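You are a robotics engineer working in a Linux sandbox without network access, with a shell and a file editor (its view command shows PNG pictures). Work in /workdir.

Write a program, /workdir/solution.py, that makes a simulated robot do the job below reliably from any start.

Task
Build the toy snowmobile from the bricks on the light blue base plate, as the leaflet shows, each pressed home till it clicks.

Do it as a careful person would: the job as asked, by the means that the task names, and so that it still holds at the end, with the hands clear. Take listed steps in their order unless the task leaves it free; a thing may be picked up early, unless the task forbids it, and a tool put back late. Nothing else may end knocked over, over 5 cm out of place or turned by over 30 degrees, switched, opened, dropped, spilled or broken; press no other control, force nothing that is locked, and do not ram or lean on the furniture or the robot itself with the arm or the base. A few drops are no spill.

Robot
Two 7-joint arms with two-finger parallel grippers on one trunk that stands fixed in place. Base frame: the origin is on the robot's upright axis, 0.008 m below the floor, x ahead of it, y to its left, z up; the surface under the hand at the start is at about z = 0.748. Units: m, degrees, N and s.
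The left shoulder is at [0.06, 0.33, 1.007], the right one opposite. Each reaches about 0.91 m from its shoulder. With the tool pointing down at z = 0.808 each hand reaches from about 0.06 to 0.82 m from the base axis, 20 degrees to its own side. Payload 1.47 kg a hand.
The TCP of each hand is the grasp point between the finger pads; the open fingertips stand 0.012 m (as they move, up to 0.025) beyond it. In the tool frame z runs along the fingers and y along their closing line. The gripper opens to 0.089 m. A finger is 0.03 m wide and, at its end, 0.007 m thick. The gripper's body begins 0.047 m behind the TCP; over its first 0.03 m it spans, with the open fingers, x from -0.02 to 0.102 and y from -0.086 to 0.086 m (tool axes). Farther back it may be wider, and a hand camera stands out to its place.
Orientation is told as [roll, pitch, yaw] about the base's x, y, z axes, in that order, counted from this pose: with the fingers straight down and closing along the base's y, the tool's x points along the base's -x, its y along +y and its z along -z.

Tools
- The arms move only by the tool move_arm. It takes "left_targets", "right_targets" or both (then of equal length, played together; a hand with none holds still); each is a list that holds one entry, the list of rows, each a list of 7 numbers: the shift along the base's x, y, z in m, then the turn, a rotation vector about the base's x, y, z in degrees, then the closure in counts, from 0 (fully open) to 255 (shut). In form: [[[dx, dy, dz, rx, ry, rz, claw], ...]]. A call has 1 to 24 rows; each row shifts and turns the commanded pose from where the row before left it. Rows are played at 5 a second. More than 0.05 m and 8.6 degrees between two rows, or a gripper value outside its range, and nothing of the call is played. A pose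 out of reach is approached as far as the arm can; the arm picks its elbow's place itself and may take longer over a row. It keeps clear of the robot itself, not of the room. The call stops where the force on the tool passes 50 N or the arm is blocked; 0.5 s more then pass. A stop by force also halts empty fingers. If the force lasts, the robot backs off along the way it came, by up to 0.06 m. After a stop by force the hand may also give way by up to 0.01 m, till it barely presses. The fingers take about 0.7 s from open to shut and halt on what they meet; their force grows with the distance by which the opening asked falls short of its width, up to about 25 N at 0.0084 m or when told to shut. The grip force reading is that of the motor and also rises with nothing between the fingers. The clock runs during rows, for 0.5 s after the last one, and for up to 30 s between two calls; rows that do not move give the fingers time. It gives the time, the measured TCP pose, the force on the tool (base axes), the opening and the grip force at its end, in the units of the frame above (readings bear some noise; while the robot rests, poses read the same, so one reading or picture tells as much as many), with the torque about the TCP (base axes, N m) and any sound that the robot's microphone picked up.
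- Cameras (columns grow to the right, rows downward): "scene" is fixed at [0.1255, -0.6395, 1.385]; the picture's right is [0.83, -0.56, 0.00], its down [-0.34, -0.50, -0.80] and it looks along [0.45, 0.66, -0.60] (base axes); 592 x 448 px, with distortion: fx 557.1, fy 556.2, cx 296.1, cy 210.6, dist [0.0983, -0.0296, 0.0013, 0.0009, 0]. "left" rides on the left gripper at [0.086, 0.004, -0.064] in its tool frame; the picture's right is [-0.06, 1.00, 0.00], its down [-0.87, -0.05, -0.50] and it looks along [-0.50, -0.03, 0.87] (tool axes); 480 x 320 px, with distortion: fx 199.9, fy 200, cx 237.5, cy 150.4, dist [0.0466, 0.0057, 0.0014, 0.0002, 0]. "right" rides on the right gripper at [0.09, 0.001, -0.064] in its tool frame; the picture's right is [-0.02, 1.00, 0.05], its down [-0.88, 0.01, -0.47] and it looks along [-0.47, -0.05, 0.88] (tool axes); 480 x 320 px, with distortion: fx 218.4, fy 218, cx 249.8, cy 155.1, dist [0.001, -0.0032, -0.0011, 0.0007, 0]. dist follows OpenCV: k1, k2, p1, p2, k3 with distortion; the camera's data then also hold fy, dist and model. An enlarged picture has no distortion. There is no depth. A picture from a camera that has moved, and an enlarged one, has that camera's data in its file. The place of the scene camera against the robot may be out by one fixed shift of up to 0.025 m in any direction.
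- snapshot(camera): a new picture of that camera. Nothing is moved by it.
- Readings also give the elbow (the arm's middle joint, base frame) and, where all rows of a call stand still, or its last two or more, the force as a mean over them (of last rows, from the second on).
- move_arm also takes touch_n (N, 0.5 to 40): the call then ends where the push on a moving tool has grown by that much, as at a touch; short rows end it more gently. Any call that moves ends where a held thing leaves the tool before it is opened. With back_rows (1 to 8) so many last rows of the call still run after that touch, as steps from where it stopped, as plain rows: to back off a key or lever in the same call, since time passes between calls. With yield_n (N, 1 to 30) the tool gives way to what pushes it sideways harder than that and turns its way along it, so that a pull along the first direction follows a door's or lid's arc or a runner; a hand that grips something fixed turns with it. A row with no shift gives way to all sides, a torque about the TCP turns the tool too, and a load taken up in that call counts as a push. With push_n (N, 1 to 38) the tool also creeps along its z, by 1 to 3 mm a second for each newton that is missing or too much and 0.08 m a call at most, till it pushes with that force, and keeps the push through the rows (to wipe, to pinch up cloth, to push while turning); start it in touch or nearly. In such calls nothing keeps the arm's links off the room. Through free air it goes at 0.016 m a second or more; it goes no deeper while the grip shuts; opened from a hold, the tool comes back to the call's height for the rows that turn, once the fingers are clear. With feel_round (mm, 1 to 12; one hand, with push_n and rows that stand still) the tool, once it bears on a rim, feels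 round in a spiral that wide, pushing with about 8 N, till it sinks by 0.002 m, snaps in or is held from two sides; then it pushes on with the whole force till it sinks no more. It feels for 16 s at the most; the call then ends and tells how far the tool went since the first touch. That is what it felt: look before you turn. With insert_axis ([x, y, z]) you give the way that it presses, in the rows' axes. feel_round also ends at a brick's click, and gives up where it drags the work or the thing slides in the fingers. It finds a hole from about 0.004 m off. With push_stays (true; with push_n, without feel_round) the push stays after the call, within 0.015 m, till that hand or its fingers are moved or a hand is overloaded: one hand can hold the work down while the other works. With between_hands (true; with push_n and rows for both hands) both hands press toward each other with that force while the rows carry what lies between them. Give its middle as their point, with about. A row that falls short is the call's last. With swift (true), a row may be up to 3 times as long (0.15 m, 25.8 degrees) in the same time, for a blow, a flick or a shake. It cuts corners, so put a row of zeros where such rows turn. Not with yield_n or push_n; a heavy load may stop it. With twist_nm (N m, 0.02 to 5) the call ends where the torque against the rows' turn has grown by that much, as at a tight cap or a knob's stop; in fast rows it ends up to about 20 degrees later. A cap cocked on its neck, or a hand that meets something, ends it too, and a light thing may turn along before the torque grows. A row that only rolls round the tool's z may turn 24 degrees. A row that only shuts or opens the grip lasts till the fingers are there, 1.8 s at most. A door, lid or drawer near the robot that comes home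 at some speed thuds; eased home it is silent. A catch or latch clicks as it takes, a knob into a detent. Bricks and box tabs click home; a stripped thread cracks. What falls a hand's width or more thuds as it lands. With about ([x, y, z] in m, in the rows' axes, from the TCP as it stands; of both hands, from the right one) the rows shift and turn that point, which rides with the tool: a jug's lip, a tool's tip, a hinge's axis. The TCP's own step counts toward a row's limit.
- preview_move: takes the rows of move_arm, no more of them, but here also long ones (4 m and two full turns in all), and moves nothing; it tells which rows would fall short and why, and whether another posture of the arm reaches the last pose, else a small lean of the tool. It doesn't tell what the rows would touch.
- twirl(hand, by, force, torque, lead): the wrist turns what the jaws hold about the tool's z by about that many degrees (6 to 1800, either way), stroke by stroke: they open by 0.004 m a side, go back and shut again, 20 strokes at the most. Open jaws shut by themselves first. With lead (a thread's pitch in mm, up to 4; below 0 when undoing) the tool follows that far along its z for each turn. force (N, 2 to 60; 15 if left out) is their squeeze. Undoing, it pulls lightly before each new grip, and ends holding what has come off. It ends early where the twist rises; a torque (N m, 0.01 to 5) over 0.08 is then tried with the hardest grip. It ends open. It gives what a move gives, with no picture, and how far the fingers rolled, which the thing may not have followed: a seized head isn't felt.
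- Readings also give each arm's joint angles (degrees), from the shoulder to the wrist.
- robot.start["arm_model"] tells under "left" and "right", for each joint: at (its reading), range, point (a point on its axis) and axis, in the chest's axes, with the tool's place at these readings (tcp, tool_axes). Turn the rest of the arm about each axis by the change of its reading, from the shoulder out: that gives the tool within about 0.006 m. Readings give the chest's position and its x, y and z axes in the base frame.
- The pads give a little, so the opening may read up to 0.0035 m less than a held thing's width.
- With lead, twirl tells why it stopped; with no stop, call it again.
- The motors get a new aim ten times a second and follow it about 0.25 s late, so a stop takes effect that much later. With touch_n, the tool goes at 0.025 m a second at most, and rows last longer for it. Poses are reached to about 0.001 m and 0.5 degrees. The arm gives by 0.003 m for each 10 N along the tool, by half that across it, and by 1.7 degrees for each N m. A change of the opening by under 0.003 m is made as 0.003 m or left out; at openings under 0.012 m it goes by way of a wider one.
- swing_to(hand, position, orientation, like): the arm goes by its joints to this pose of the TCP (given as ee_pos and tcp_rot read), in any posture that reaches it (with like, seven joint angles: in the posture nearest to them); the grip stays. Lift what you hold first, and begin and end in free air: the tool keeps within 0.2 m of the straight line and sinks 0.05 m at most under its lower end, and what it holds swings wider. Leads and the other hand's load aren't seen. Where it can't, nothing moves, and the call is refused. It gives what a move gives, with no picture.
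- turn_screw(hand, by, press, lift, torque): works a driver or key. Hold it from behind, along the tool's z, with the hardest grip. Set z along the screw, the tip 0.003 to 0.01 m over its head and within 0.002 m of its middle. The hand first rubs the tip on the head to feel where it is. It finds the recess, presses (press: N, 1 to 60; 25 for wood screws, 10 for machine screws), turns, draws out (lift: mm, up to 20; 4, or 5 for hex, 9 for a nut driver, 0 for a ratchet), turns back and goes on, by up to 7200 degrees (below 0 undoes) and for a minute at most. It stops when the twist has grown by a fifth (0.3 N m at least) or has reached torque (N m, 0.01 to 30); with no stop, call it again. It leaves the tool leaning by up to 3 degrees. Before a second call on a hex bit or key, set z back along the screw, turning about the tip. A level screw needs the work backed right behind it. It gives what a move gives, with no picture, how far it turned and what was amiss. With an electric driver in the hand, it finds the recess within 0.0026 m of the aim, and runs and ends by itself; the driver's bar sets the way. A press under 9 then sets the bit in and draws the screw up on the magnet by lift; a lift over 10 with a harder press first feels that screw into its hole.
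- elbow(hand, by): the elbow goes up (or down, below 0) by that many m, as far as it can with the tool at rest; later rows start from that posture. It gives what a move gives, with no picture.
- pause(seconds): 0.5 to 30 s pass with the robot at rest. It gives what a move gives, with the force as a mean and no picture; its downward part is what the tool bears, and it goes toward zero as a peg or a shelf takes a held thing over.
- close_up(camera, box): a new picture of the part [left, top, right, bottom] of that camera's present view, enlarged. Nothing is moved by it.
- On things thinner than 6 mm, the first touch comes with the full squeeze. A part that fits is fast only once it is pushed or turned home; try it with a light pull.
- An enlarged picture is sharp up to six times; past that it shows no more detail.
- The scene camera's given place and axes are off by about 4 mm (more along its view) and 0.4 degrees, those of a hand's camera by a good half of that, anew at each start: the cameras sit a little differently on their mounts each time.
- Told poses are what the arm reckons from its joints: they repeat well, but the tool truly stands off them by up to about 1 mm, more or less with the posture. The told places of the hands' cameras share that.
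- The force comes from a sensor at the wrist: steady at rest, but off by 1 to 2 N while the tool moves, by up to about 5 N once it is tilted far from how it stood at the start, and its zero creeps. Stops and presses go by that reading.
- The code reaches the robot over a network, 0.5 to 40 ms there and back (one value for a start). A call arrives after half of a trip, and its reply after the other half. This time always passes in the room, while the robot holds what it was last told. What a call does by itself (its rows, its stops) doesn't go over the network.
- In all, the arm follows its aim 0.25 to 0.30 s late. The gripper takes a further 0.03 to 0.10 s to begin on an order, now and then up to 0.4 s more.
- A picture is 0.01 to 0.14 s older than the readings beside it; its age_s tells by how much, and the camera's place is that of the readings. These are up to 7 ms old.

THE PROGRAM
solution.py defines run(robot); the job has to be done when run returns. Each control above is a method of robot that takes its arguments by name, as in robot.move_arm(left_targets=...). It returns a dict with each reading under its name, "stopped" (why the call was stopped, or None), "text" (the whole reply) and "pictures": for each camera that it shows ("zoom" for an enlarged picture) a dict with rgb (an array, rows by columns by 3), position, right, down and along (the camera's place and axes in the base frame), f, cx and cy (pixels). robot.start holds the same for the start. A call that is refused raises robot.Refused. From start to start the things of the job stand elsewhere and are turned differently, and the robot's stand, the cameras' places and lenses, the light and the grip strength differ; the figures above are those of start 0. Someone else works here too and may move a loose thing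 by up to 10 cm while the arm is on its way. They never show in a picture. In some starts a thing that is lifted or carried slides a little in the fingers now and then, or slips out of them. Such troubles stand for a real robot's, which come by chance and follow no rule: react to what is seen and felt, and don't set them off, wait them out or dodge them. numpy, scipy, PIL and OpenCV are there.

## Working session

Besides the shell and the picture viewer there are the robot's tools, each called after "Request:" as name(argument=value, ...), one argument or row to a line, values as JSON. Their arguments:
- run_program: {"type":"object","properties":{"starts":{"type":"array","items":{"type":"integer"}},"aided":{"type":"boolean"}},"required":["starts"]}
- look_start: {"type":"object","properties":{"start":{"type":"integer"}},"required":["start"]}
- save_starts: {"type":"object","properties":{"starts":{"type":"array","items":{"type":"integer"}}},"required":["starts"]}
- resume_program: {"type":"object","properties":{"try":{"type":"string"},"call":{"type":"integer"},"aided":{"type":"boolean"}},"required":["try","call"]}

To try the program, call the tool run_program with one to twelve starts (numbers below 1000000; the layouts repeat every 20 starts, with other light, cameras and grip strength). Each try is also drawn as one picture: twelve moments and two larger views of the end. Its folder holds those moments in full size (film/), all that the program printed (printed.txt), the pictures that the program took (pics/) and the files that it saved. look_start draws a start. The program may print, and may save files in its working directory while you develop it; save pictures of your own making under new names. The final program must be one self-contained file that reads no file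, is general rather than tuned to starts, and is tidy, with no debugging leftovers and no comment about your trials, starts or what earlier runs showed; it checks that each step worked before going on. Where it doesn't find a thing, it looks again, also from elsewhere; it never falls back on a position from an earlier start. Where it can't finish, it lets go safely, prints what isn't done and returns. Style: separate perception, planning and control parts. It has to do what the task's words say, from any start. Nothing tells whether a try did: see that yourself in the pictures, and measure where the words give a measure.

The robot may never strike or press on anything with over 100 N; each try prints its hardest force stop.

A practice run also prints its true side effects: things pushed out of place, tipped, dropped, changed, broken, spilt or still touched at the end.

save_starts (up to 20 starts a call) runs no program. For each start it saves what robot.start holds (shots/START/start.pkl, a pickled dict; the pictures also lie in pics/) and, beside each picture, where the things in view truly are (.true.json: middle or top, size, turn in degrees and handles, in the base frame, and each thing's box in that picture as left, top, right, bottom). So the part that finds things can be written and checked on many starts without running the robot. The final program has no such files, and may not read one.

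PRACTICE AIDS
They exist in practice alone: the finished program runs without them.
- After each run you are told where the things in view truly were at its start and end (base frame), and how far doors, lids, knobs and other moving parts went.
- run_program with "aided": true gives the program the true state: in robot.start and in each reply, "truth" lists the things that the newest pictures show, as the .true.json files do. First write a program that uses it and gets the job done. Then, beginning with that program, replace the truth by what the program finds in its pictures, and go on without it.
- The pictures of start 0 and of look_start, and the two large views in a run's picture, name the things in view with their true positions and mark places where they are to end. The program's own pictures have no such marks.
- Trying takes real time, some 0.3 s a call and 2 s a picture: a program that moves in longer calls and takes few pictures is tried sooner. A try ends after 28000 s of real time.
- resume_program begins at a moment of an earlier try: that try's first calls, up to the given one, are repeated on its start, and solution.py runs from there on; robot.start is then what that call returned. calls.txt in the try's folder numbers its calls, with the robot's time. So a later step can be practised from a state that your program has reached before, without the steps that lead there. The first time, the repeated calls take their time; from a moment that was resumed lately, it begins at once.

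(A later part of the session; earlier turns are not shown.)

View /workdir/pics/scenes0.png

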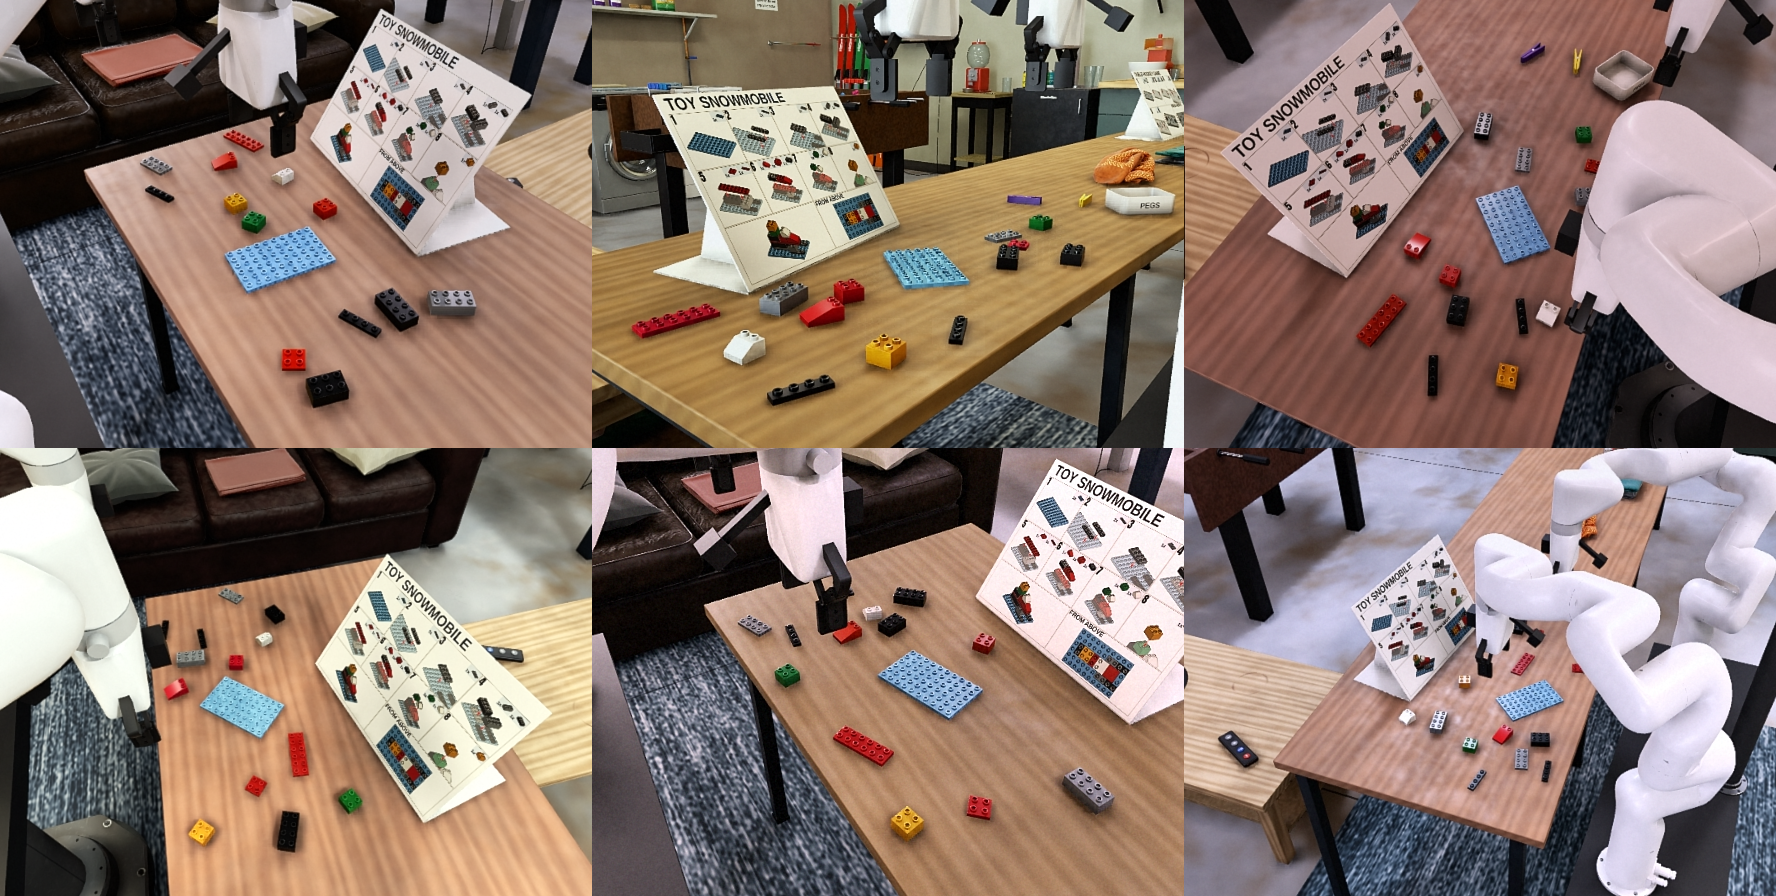

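```bash
cd /workdir && cat > solution.py <<'EOF'
import numpy as np, time
def run(robot):
    print([a for a in dir(robot) if not a.startswith('__')])
    t=time.time()
    for box in ([50,80,320,290],[60,100,160,175],[130,95,230,170],[190,90,290,165],[80,150,180,225],[150,145,250,220],[200,135,300,210],[140,200,240,275],[210,180,310,255]):
        r=robot.close_up(camera='scene',box=box)
        print(r['text'][:300], {k:(v if k!='rgb' else v.shape) for k,v in r['pictures']['zoom'].items()}, time.time()-t)
    print(r.keys())
EOF
```

```text
(no output)
```

Request:
run_program(
  starts=[1],
)

```text
start 1: the program ran to its end; ended at 0 s after 9 calls; force stops 0; side effects: none; picture: runs/002_start1/film.png
truly, at the start (base frame, m): light blue base plate middle [0.546, -0.01, 0.737], turned -40.0 degrees; black one-by-four building plate middle [0.425, 0.362, 0.737], turned 68.0 degrees; black one-by-four building plate middle [0.378, 0.153, 0.737], turned -64.0 degrees; grey two-by-four building plate middle [0.531, -0.239, 0.737], turned 73.0 degrees; black two-by-four brick middle [0.456, -0.115, 0.744], turned 115.0 degrees; grey two-by-four brick middle [0.604, 0.222, 0.744], turned -78.0 degrees; red two-by-six building plate middle [0.667, 0.339, 0.737], turned -100.0 degrees; red two-by-two building plate middle [0.484, -0.206, 0.737], turned 105.0 degrees; black two-by-three brick middle [0.38, -0.189, 0.744], turned -75.0 degrees; red two-by-two brick middle [0.555, 0.152, 0.744], turned 66.0 degrees; red two-by-three sloped brick middle [0.534, 0.224, 0.744], turned 67.0 degrees; white two-by-two sloped brick middle [0.532, 0.345, 0.744], turned 89.0 degrees; green two-by-two brick middle [0.509, -0.347, 0.744], turned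 83.0 degrees; yellow two-by-two brick middle [0.402, 0.259, 0.744], turned -84.0 degrees; leaflet middle [0.796, 0.032, 0.865], turned -82.0 degrees
truly, at the end (base frame, m): light blue base plate middle [0.546, -0.01, 0.737], turned -40.0 degrees; black one-by-four building plate middle [0.425, 0.362, 0.737], turned 68.0 degrees; black one-by-four building plate middle [0.378, 0.153, 0.737], turned -64.0 degrees; grey two-by-four building plate middle [0.531, -0.239, 0.737], turned 73.0 degrees; black two-by-four brick middle [0.456, -0.115, 0.744], turned 115.0 degrees; grey two-by-four brick middle [0.604, 0.222, 0.744], turned -78.0 degrees; red two-by-six building plate middle [0.667, 0.339, 0.737], turned -100.0 degrees; red two-by-two building plate middle [0.484, -0.206, 0.737], turned 105.0 degrees; black two-by-three brick middle [0.38, -0.189, 0.744], turned -75.0 degrees; red two-by-two brick middle [0.555, 0.152, 0.744], turned 66.0 degrees; red two-by-three sloped brick middle [0.534, 0.224, 0.744], turned 67.0 degrees; white two-by-two sloped brick middle [0.532, 0.345, 0.744], turned 89.0 degrees; green two-by-two brick middle [0.509, -0.347, 0.744], turned 83.0 degrees; yellow two-by-two brick middle [0.402, 0.259, 0.744], turned -84.0 degrees; leaflet middle [0.796, 0.032, 0.865], turned -82.0 degrees
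 -0.9634]), 'along': array([ 0.5999, -0.7539, -0.2681]), 'f': 3661.4, 'cx': 1427.7, 'cy': 791.9, 'age_s': 0.137, 'rgb': (450, 592, 3)} 0.9198830127716064
5.98 times; it has an f, cx and cy of its own {'position': array([0.0424, 0.725 , 1.0433]), 'right': array([-0.7825, -0.6227,  0.    ]), 'down': array([-0.1669,  0.2098, -0.9634]), 'along': array([ 0.5999, -0.7539, -0.2681]), 'f': 3634.0, 'cx': 1009.5, 'cy': 819.6, 'age_s': 0.12, 'rgb': (450, 592, 3)} 1.2329490184783936
5.94 times; it has an f, cx and cy of its own {'position': array([0.0424, 0.725 , 1.0433]), 'right': array([-0.7825, -0.6227,  0.    ]), 'down': array([-0.1669,  0.2098, -0.9634]), 'along': array([ 0.5999, -0.7539, -0.2681]), 'f': 3613.0, 'cx': 652.5, 'cy': 847.1, 'age_s': 0.126, 'rgb': (450, 592, 3)} 1.5887720584869385
6.02 times; it has an f, cx and cy of its own {'position': array([0.0424, 0.725 , 1.0433]), 'right': array([-0.7825, -0.6227,  0.    ]), 'down': array([-0.1669,  0.2098, -0.9634]), 'along': array([ 0.5999, -0.7539, -0.2681]), 'f': 3661.4, 'cx': 1311.6, 'cy': 494.9, 'age_s': 0.143, 'rgb': (450, 592, 3)} 1.9472298622131348
5.96 times; it has an f, cx and cy of its own {'position': array([0.0424, 0.725 , 1.0433]), 'right': array([-0.7825, -0.6227,  0.    ]), 'down': array([-0.1669,  0.2098, -0.9634]), 'along': array([ 0.5999, -0.7539, -0.2681]), 'f': 3625.0, 'cx': 890.9, 'cy': 522.6, 'age_s': 0.116, 'rgb': (450, 592, 3)} 2.2938714027404785
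5.93 times; it has an f, cx and cy of its own {'position': array([0.0424, 0.725 , 1.0433]), 'right': array([-0.7825, -0.6227,  0.    ]), 'down': array([-0.1669,  0.2098, -0.9634]), 'along': array([ 0.5999, -0.7539, -0.2681]), 'f': 3607.1, 'cx': 593.4, 'cy': 580.6, 'age_s': 0.132, 'rgb': (450, 592, 3)} 2.643221855163574
5.98 times; it has an f, cx and cy of its own {'position': array([0.0424, 0.725 , 1.0433]), 'right': array([-0.7825, -0.6227,  0.    ]), 'down': array([-0.1669,  0.2098, -0.9634]), 'along': array([ 0.5999, -0.7539, -0.2681]), 'f': 3634.0, 'cx': 952.0, 'cy': 195.1, 'age_s': 0.139, 'rgb': (450, 592, 3)} 2.9718880653381348
5.93 times; it has an f, cx and cy of its own {'position': array([0.0424, 0.725 , 1.0433]), 'right': array([-0.7825, -0.6227,  0.    ]), 'down': array([-0.1669,  0.2098, -0.9634]), 'along': array([ 0.5999, -0.7539, -0.2681]), 'f': 3607.1, 'cx': 534.4, 'cy': 314.1, 'age_s': 0.112, 'rgb': (450, 592, 3)} 3.3295178413391113
dict_keys(['stopped', 'text', '5.93 times; it has an f, cx and cy of its own', 'pictures'])
```

```bash
cd /workdir && ls runs/002_start1 runs/002_start1/pics; head -c 1200 runs/002_start1/printed.txt; cat runs/002_start1/calls.txt; python3 -c "
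from PIL import Image
import glob
fs=sorted(glob.glob('runs/002_start1/pics/*zoom*.png'))
print(fs)
W=Image.new('RGB',(592*3,450*3))
for j,f in enumerate(fs):
    W.paste(Image.open(f),((j%3)*592,(j//3)*450))
W.save('pics/a.png')
"
```

```text
runs/002_start1:
calls.txt
film
film.png
pics
printed.txt
solution.py

runs/002_start1/pics:
000_left.json
000_left.png
000_right.json
000_right.png
000_scene.json
000_scene.png
001_zoom.json
001_zoom.png
002_zoom.json
002_zoom.png
003_zoom.json
003_zoom.png
004_zoom.json
004_zoom.png
005_zoom.json
005_zoom.png
006_zoom.json
006_zoom.png
007_zoom.json
007_zoom.png
008_zoom.json
008_zoom.png
009_zoom.json
009_zoom.png
['Refused', '_answer', '_n', 'start']
2.15 times; it has an f, cx and cy of its own {'position': array([0.0424, 0.725 , 1.0433]), 'right': array([-0.7825, -0.6227,  0.    ]), 'down': array([-0.1669,  0.2098, -0.9634]), 'along': array([ 0.5999, -0.7539, -0.2681]), 'f': 1307.6, 'cx': 539.9, 'cy': 326.6, 'age_s': 0.12, 'rgb': (450, 592, 3)} 0.5604174137115479
6.02 times; it has an f, cx and cy of its own {'position': array([0.0424, 0.725 , 1.0433]), 'right': array([-0.7825, -0.6227,  0.    ]), 'down': array([-0.1669,  0.2098, -0.9634]), 'along': array([ 0.5999, -0.7539, -0.2681]), 'f': 3661.4, 'cx': 1427.7, 'cy': 791.9, 'age_s': 0.137, 'rgb': (450, 592, 3)} 0.9198830127716064
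5.98 times; it has an f, cx and cy of its own {'position': array([0.0424, 0.725 , 1.0433]), 'right': array([-0.7825, -0.6227,  0.    ]), 'down': array([-0.1669,  0.2098, -0.9634]), 'along': array([ 0.5999, -0.7539, -0.2681]), 'f': 3634.0, 'cx': 1009.5, 'cy': 819.6, 'age_s': 0.12, 'rgb': (450, 592, 3)} 1.2329490184783936
5.94 times; it has an f, cx and cy of its own {'position': array([0.0424, 0.725 , 1.0433]), 'right': array([-0.7825, -0.6227,  0.    ]), 'down': array([-0.1669,  0.2098, -0.9634]), 'along': array(1 0.0 s close_up
2 0.1 s close_up
3 0.1 s close_up
4 0.2 s close_up
5 0.2 s close_up
6 0.3 s close_up
7 0.3 s close_up
8 0.3 s close_up
9 0.4 s close_up
['runs/002_start1/pics/001_zoom.png', 'runs/002_start1/pics/002_zoom.png', 'runs/002_start1/pics/003_zoom.png', 'runs/002_start1/pics/004_zoom.png', 'runs/002_start1/pics/005_zoom.png', 'runs/002_start1/pics/006_zoom.png', 'runs/002_start1/pics/007_zoom.png', 'runs/002_start1/pics/008_zoom.png', 'runs/002_start1/pics/009_zoom.png']
```

View /workdir/pics/a.png

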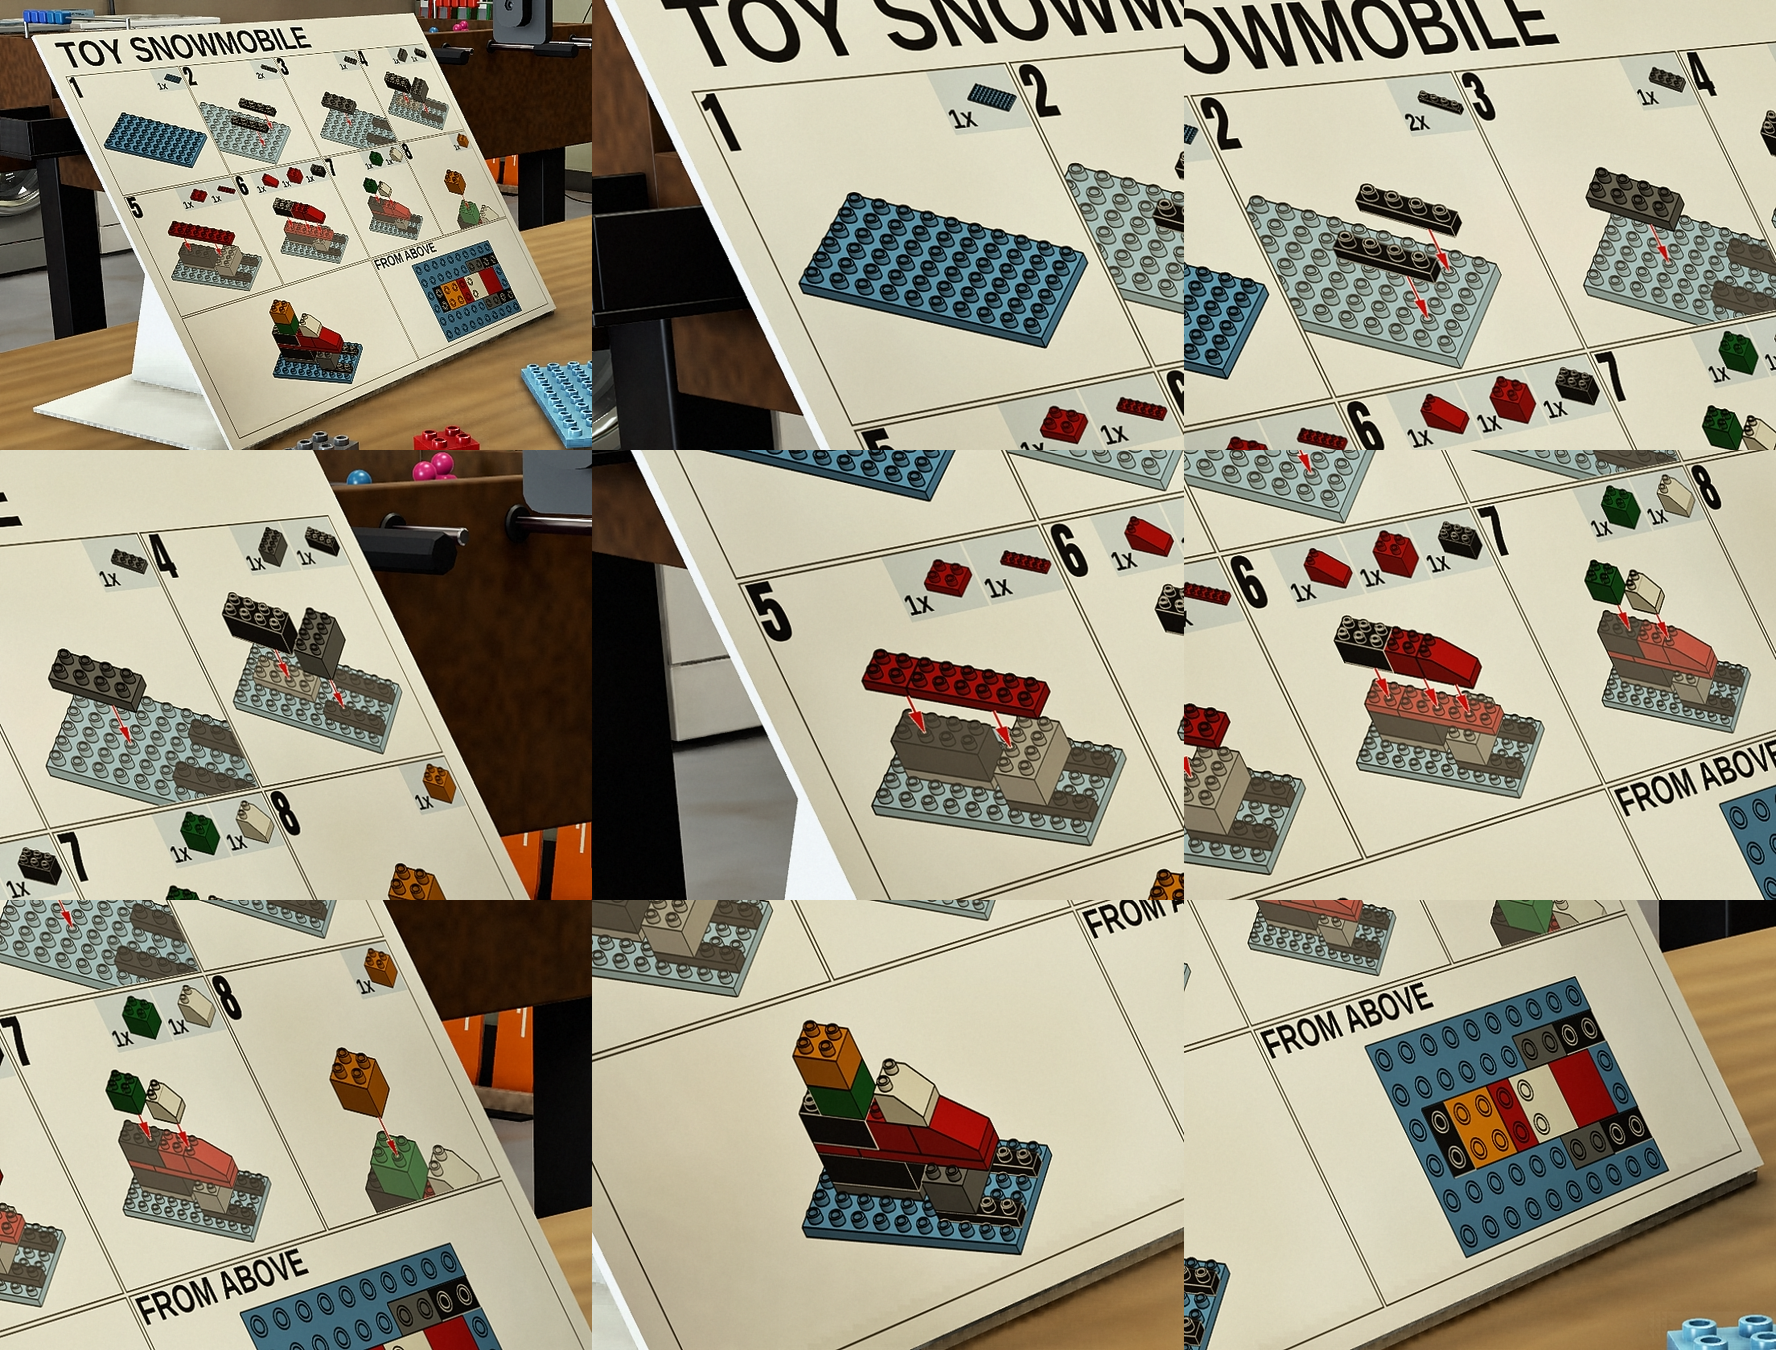

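```bash
cd /workdir && cat runs/002_start1/pics/001_zoom.json; mkdir -p dev; cat > dev/rect_leaf.py <<'EOF'
import json,glob,cv2,numpy as np
fs=sorted(glob.glob('runs/002_start1/pics/*zoom*.png'))
c0=json.load(open(fs[0][:-4]+'.json'))
K=lambda c:np.array([[c['f'],0,c['cx']],[0,c['f'],c['cy']],[0,0,1]])
src=np.float32([[37,36],[415,14],[555,311],[240,452]])
W,H=2100,1485
Hm=cv2.getPerspectiveTransform(src,np.float32([[0,0],[W,0],[W,H],[0,H]]))
out=np.zeros((H,W,3),np.uint8)
for f in fs:
    c=json.load(open(f[:-4]+'.json'))
    M=Hm@K(c0)@np.linalg.inv(K(c))
    im=cv2.imread(f)
    w=cv2.warpPerspective(im,M,(W,H),flags=cv2.INTER_CUBIC)
    m=cv2.warpPerspective(np.full(im.shape[:2],255,np.uint8),M,(W,H))
    m=cv2.erode(m,np.ones((7,7)))
    out[m==255]=w[m==255]
cv2.imwrite('pics/leaf.png',out)
EOF
python3 dev/rect_leaf.py
```

```text
{"position": [0.0424, 0.725, 1.0433], "right": [-0.7825, -0.6227, 0.0], "down": [-0.1669, 0.2098, -0.9634], "along": [0.5999, -0.7539, -0.2681], "f": 1307.6, "cx": 539.9, "cy": 326.6, "age_s": 0.12}
```

View /workdir/pics/leaf.png

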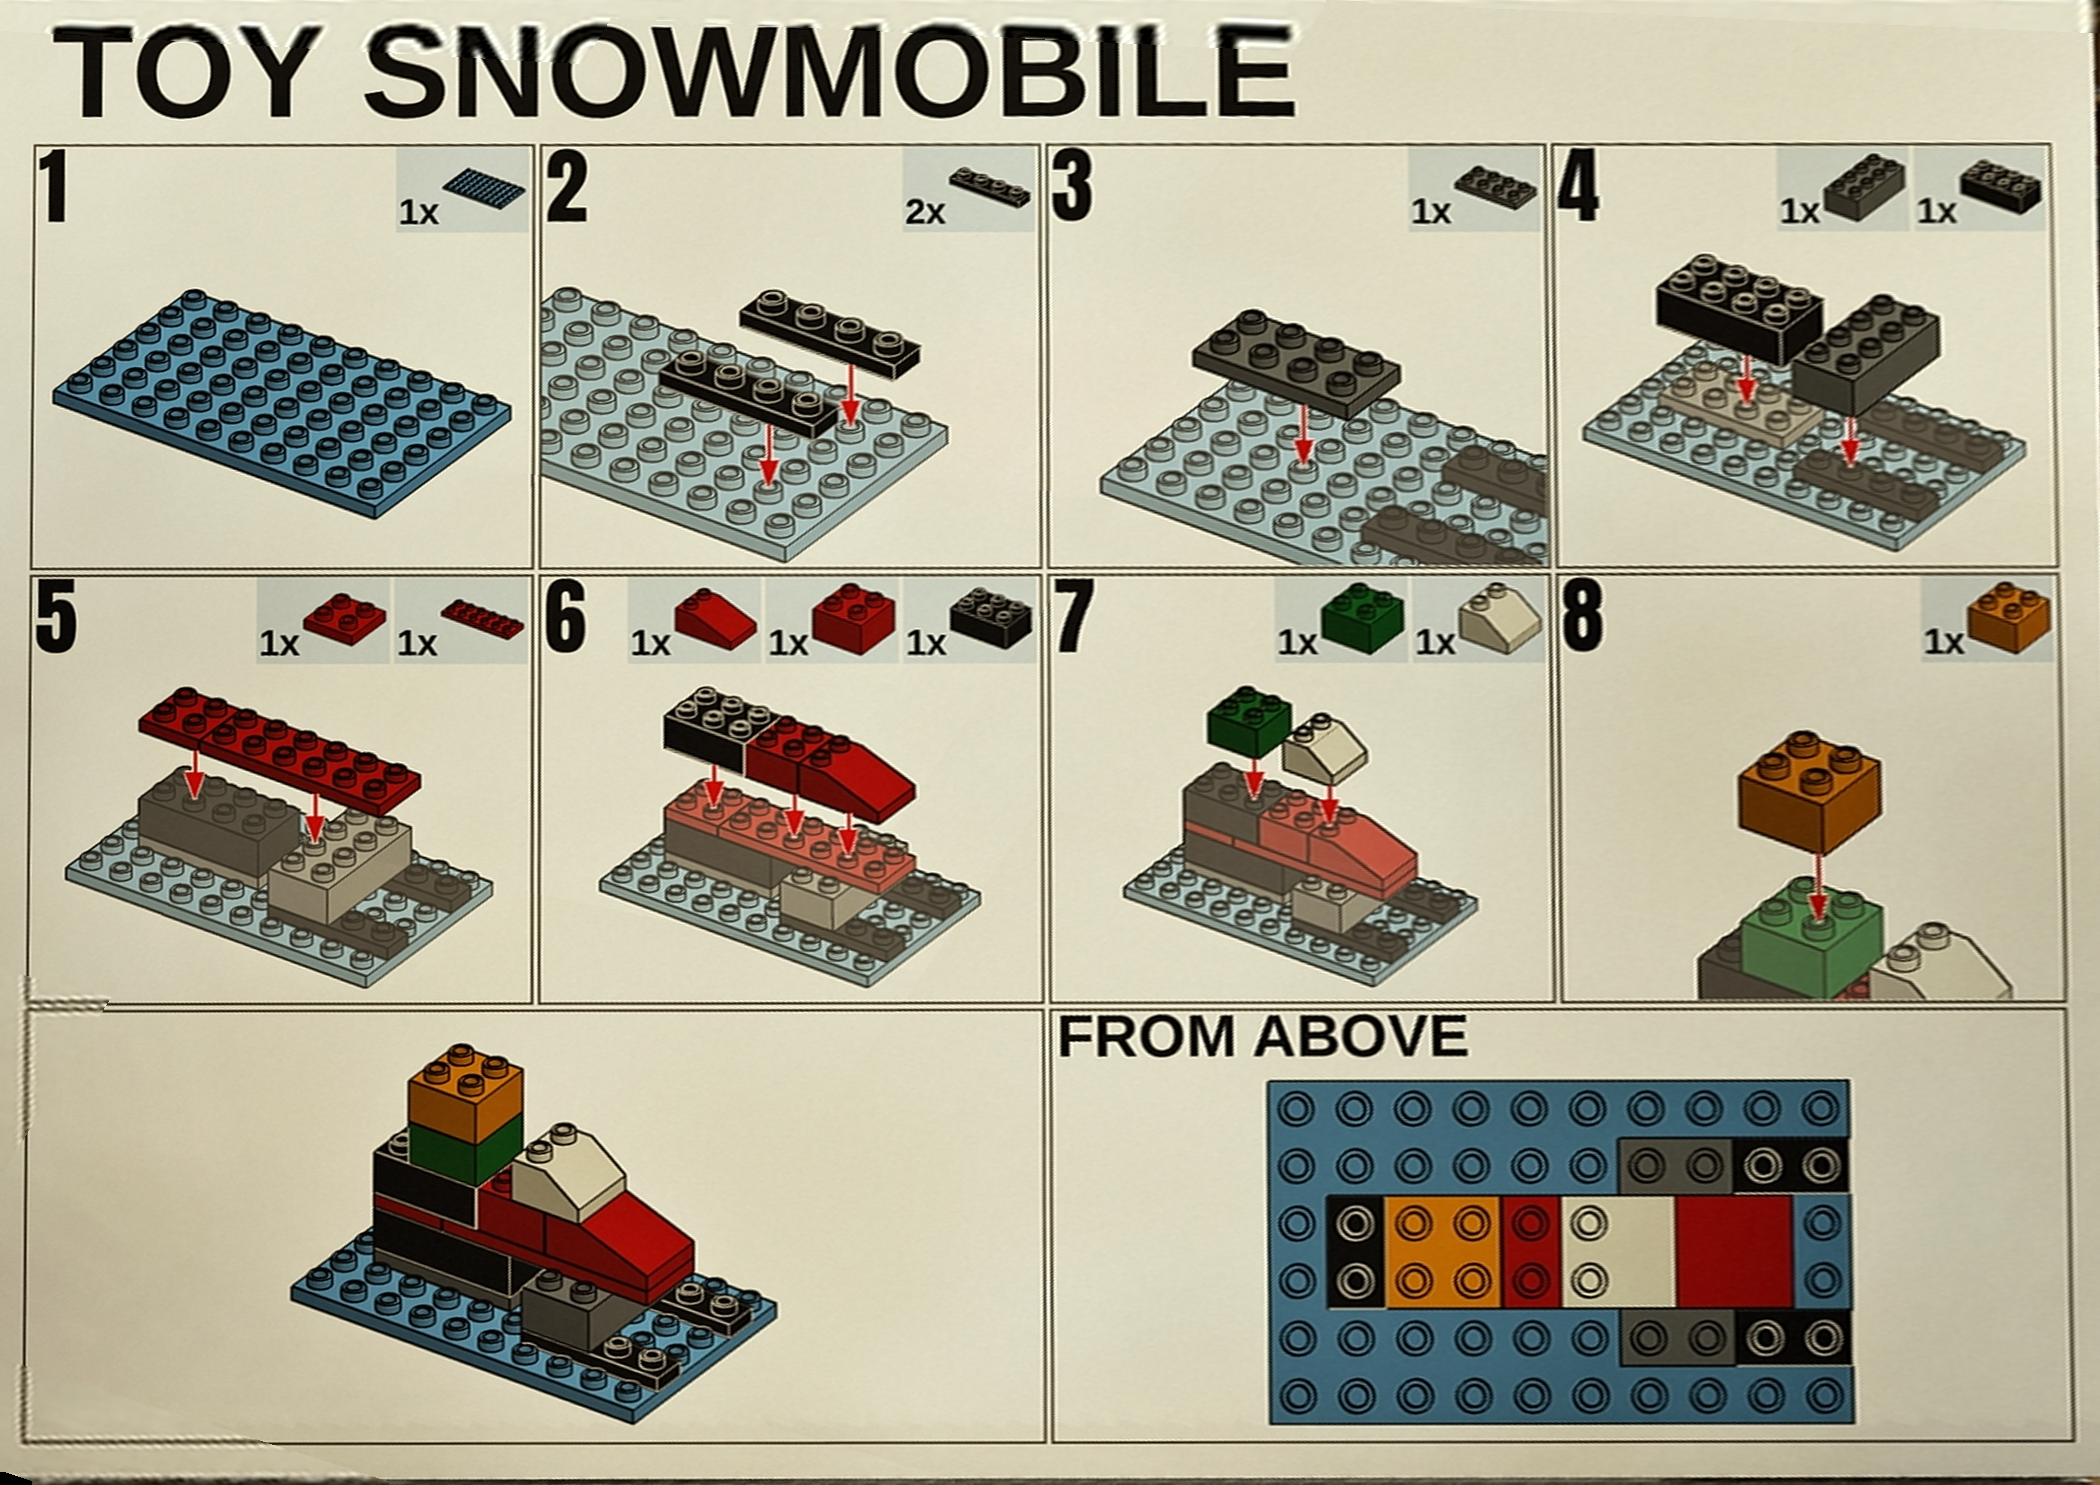

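View /workdir/runs/002_start1/film.png

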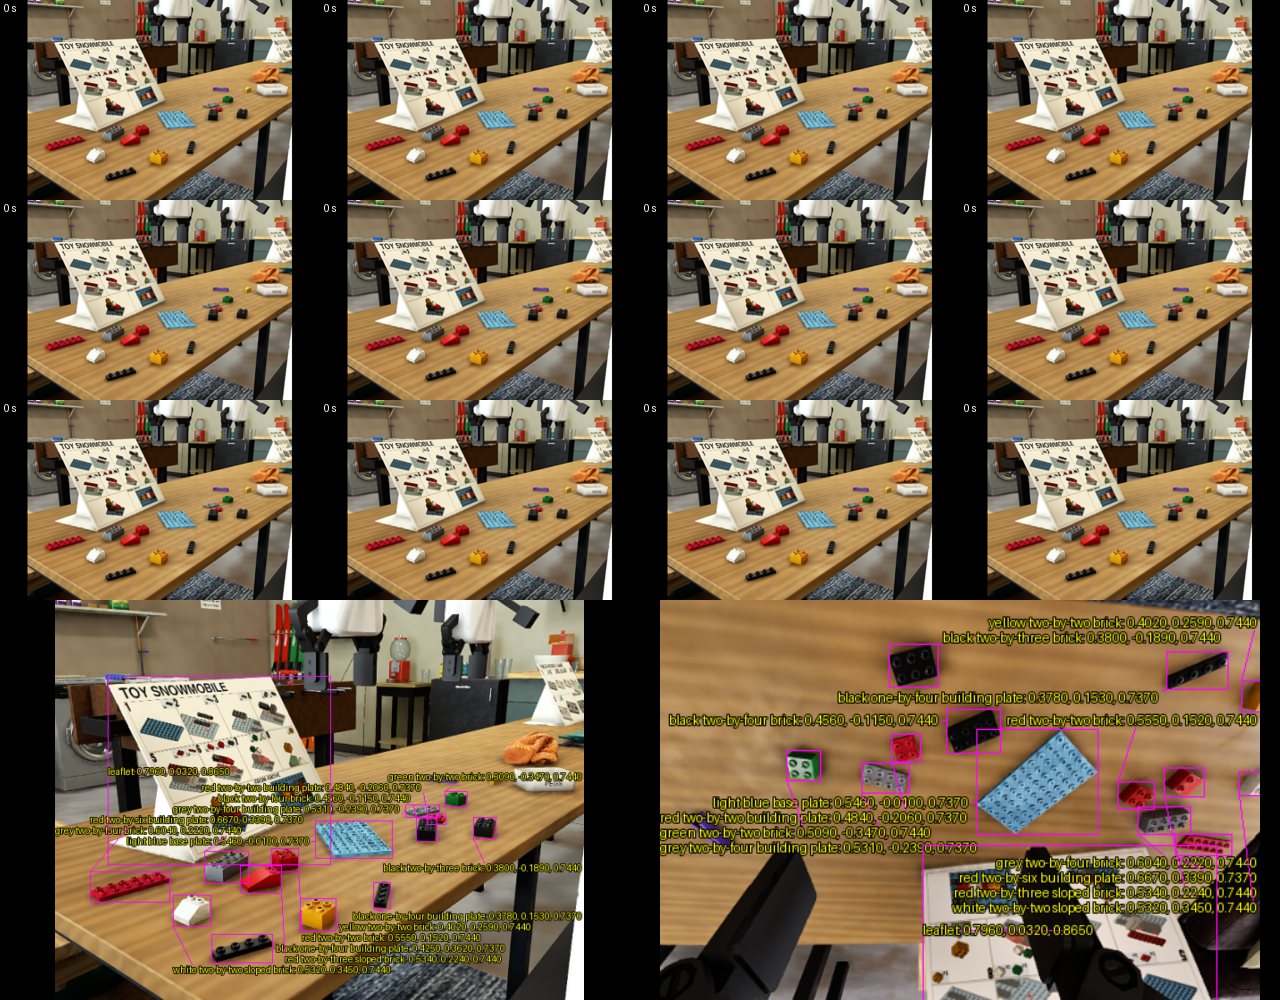

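```bash
cd /workdir && cat > dev/leafall.py <<'EOF'
import cv2,numpy as np,json,pickle
ref=cv2.imread('pics/leaf.png')
small=cv2.resize(ref,(280,198),interpolation=cv2.INTER_AREA)
sift=cv2.AffineFeature_create(cv2.SIFT_create())
k0,d0=sift.detectAndCompute(cv2.cvtColor(cv2.resize(small,None,fx=2,fy=2),cv2.COLOR_BGR2GRAY),None)
s2=cv2.SIFT_create()
boxes={}
out=np.zeros((5*297,4*420,3),np.uint8)
for i in range(20):
    im=cv2.imread(f'shots/{i}/pics/000_scene.png')
    k1,d1=s2.detectAndCompute(cv2.cvtColor(cv2.resize(im,None,fx=2,fy=2,interpolation=cv2.INTER_CUBIC),cv2.COLOR_BGR2GRAY),None)
    m=cv2.BFMatcher().match(d1,d0)
    m=sorted(m,key=lambda a:a.distance)[:200]
    a=np.float32([k0[x.trainIdx].pt for x in m])*0.75; b=np.float32([k1[x.queryIdx].pt for x in m])/2
    H,inl=cv2.findHomography(a,b,cv2.RANSAC,2)
    c=cv2.perspectiveTransform(np.float32([[[0,0],[420,0],[420,297],[0,297]]]),H)[0]
    print(i,inl.sum(),c.round().tolist())
    boxes[i]=c.tolist()
    out[(i//4)*297:(i//4+1)*297,(i%4)*420:(i%4+1)*420]=cv2.warpPerspective(im,H,(420,297),flags=cv2.INTER_CUBIC|cv2.WARP_INVERSE_MAP)
cv2.imwrite('pics/a.png',out)
json.dump(boxes,open('dev/leafboxes.json','w'))
EOF
python3 dev/leafall.py; python3 -c "
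import json
for i in range(20):
    seen={}
    for c in ('scene','left','right'):
        for t in json.load(open(f'shots/{i}/pics/000_{c}.true.json'))['things']:
            if 'brick' not in t['name'] and 'plate' not in t['name']: seen[t['name']]=t
    print(i,[(n,t['centre'],t['yaw'])+((t['size'],) if i<2 else ()) for n,t in seen.items()])
"
```

```text
0 63 [[381.0, 10.0], [530.0, 96.0], [414.0, 254.0], [310.0, 140.0]]
1 8 [[228.0, 218.0], [232.0, 224.0], [230.0, 220.0], [220.0, 201.0]]
2 46 [[39.0, 152.0], [208.0, 5.0], [280.0, 133.0], [166.0, 275.0]]
3 91 [[386.0, 108.0], [551.0, 267.0], [421.0, 373.0], [316.0, 217.0]]
4 24 [[464.0, 12.0], [667.0, 111.0], [534.0, 274.0], [384.0, 150.0]]
5 38 [[168.0, 159.0], [254.0, 87.0], [298.0, 173.0], [228.0, 252.0]]
6 8 [[387.0, 19.0], [475.0, 143.0], [639.0, 486.0], [752.0, 347.0]]
7 44 [[468.0, 67.0], [663.0, 227.0], [488.0, 370.0], [372.0, 198.0]]
8 76 [[158.0, 158.0], [242.0, 69.0], [287.0, 148.0], [218.0, 235.0]]
9 68 [[-136.0, 232.0], [68.0, 83.0], [177.0, 217.0], [73.0, 396.0]]
10 79 [[243.0, -39.0], [482.0, 9.0], [417.0, 145.0], [241.0, 104.0]]
11 79 [[-3.0, 159.0], [144.0, 74.0], [222.0, 186.0], [132.0, 299.0]]
12 98 [[495.0, 8.0], [643.0, 89.0], [500.0, 249.0], [409.0, 136.0]]
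13 126 [[253.0, -48.0], [488.0, -4.0], [428.0, 148.0], [242.0, 105.0]]
14 57 [[427.0, 57.0], [593.0, 172.0], [464.0, 297.0], [353.0, 171.0]]
15 118 [[-12.0, 132.0], [118.0, 37.0], [198.0, 146.0], [120.0, 258.0]]
16 88 [[479.0, 16.0], [629.0, 180.0], [469.0, 291.0], [382.0, 135.0]]
17 35 [[367.0, 68.0], [551.0, 111.0], [450.0, 293.0], [304.0, 200.0]]
18 31 [[517.0, 104.0], [678.0, 237.0], [505.0, 370.0], [422.0, 215.0]]
19 30 [[418.0, -19.0], [614.0, 96.0], [474.0, 257.0], [341.0, 125.0]]
0 []
1 [('leaflet', [0.796, 0.032, 0.865], -82.0, [0.42, 0.193, 0.265])]
2 [('white peg tub', [0.553, -0.506, 0.755], -111.0)]
3 []
4 []
5 [('leaflet', [0.801, -0.163, 0.876], -95.0)]
6 [('leaflet', [0.831, 0.132, 0.864], -89.0)]
7 []
8 []
9 []
10 []
11 []
12 []
13 [('yellow peg', [0.461, -0.566, 0.756], -107.0)]
14 []
15 []
16 []
17 [('leaflet', [0.813, -0.123, 0.877], -103.0)]
18 []
19 [('leaflet', [0.83, -0.125, 0.867], -99.0)]
```

View /workdir/pics/a.png

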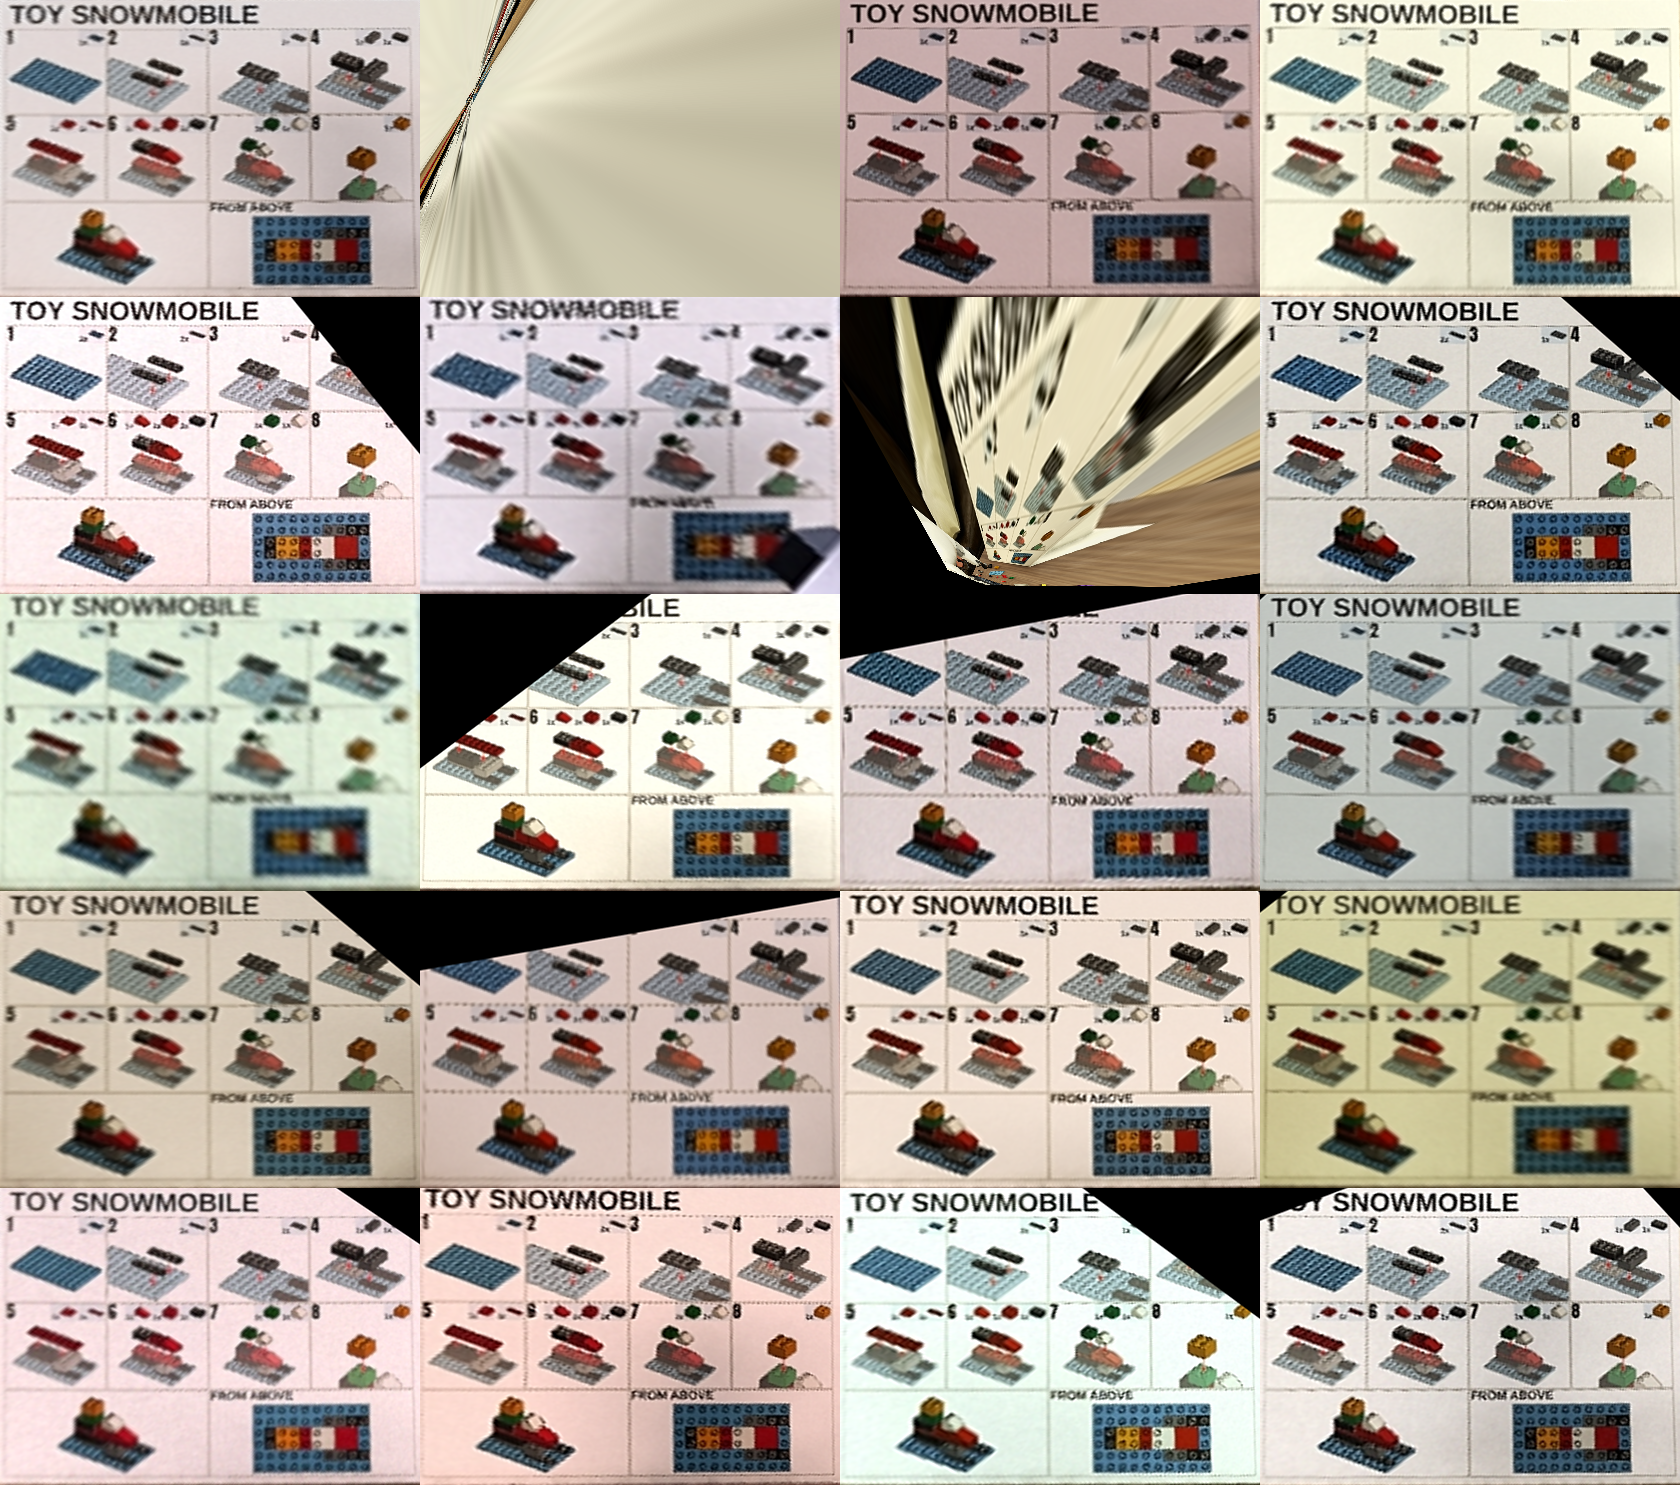

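```bash
cd /workdir && cat > dev/lib0.py <<'EOF'
import numpy as np, time, pickle
from scipy.spatial.transform import Rotation as Rot
R0=np.diag([-1.,1,-1])
def Rz(d): return Rot.from_euler('z',d,degrees=True).as_matrix()
class Arm:
    def __init__(s,robot,side):
        s.robot=robot; s.side=side; s.r=robot.start; s.claw=0; s.verbose=True
    @property
    def p(s): return np.array(s.r[s.side+'_ee_pos'])
    @property
    def R(s): return Rot.from_euler('xyz',s.r[s.side+'_tcp_rot'],degrees=True).as_matrix()
    def show(s,tag=''):
        r=s.r; k=s.side
        extra={a:b for a,b in r.items() if not a.startswith(('left_','right_','chest')) and a not in('text','pictures','truth','t','stopped','arm_model')}
        print(tag,'t',r['t'],r[k+'_ee_pos'],r[k+'_tcp_rot'],'F',r[k+'_contact_force'],'M',r[k+'_moment'],'w',r[k+'_grip_width'],r[k+'_finger_force'],'stop',r['stopped'],extra)
    def rows(s,rows,tag='',**kw):
        t=time.time()
        s.r=s.robot.move_arm(**{s.side+'_targets':[[list(map(float,r)) for r in rows]]},**kw)
        if s.verbose: s.show(f'[{s.robot._n}] {tag} ({time.time()-t:.1f}s)')
        return s.r
    def go(s,p,yaw=None,claw=None,step=0.04,tag='',R=None,hold=0,**kw):
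        if claw is not None: s.claw=claw
        d=np.array(p)-s.p
        if R is None: R=Rz(yaw) if yaw is not None else s.R
        w=Rot.from_matrix(R@s.R.T).as_rotvec(degrees=True)
        n=int(max(1,np.ceil(np.linalg.norm(d)/step),np.ceil(np.linalg.norm(w)/8)))
        rows=[[*(d/n),*(w/n),s.claw]]*n+[[0]*6+[s.claw]]*hold
        for i in range(0,len(rows),24):
            r=s.rows(rows[i:i+24],tag,**kw)
            if r['stopped']: break
        return r
    def grip(s,claw,n=1,**kw):
        s.claw=claw
        return s.rows([[0]*6+[claw]]*n,f'grip {claw}',**kw)
def truth(r,name,k=0):
    return [t for t in r['truth'] if t['name']==name][k]
EOF
cat dev/lib0.py - > solution.py <<'EOF'
def run(robot):
    print(type(robot.start['truth']), str(robot.start['truth'])[:600])
    a=Arm(robot,'right')
    r=a.go([0.51,-0.061,0.90],0); print(r['text']); print(r['pictures'].keys()); print(str(r.get('truth'))[:300])
    r=a.grip(0,2)
    robot.close_up(camera='right',box=[160,80,340,200])
    a.go([0.51,-0.061,0.80],0)
    robot.snapshot(camera='right')
    r=robot.close_up(camera='right',box=[120,100,360,260]); print(r['text'],r['pictures']['zoom']['rgb'].shape)
    robot.close_up(camera='right',box=[200,170,280,223])
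    a.go([0.45,-0.17,0.79],0)
    for c in (0,40,80,120,150,180,210,255):
        a.grip(c)
        r=a.go([0.45,-0.17,0.745],0,step=0.002,touch_n=2,tag='touch')
        if c==0: print(r['text'])
        a.grip(c,3)
        a.rows([[0,0,0.001,0,0,0,c]],'up1')
        a.go([0.45,-0.17,0.785],0)
EOF
```

```text
(no output)
```

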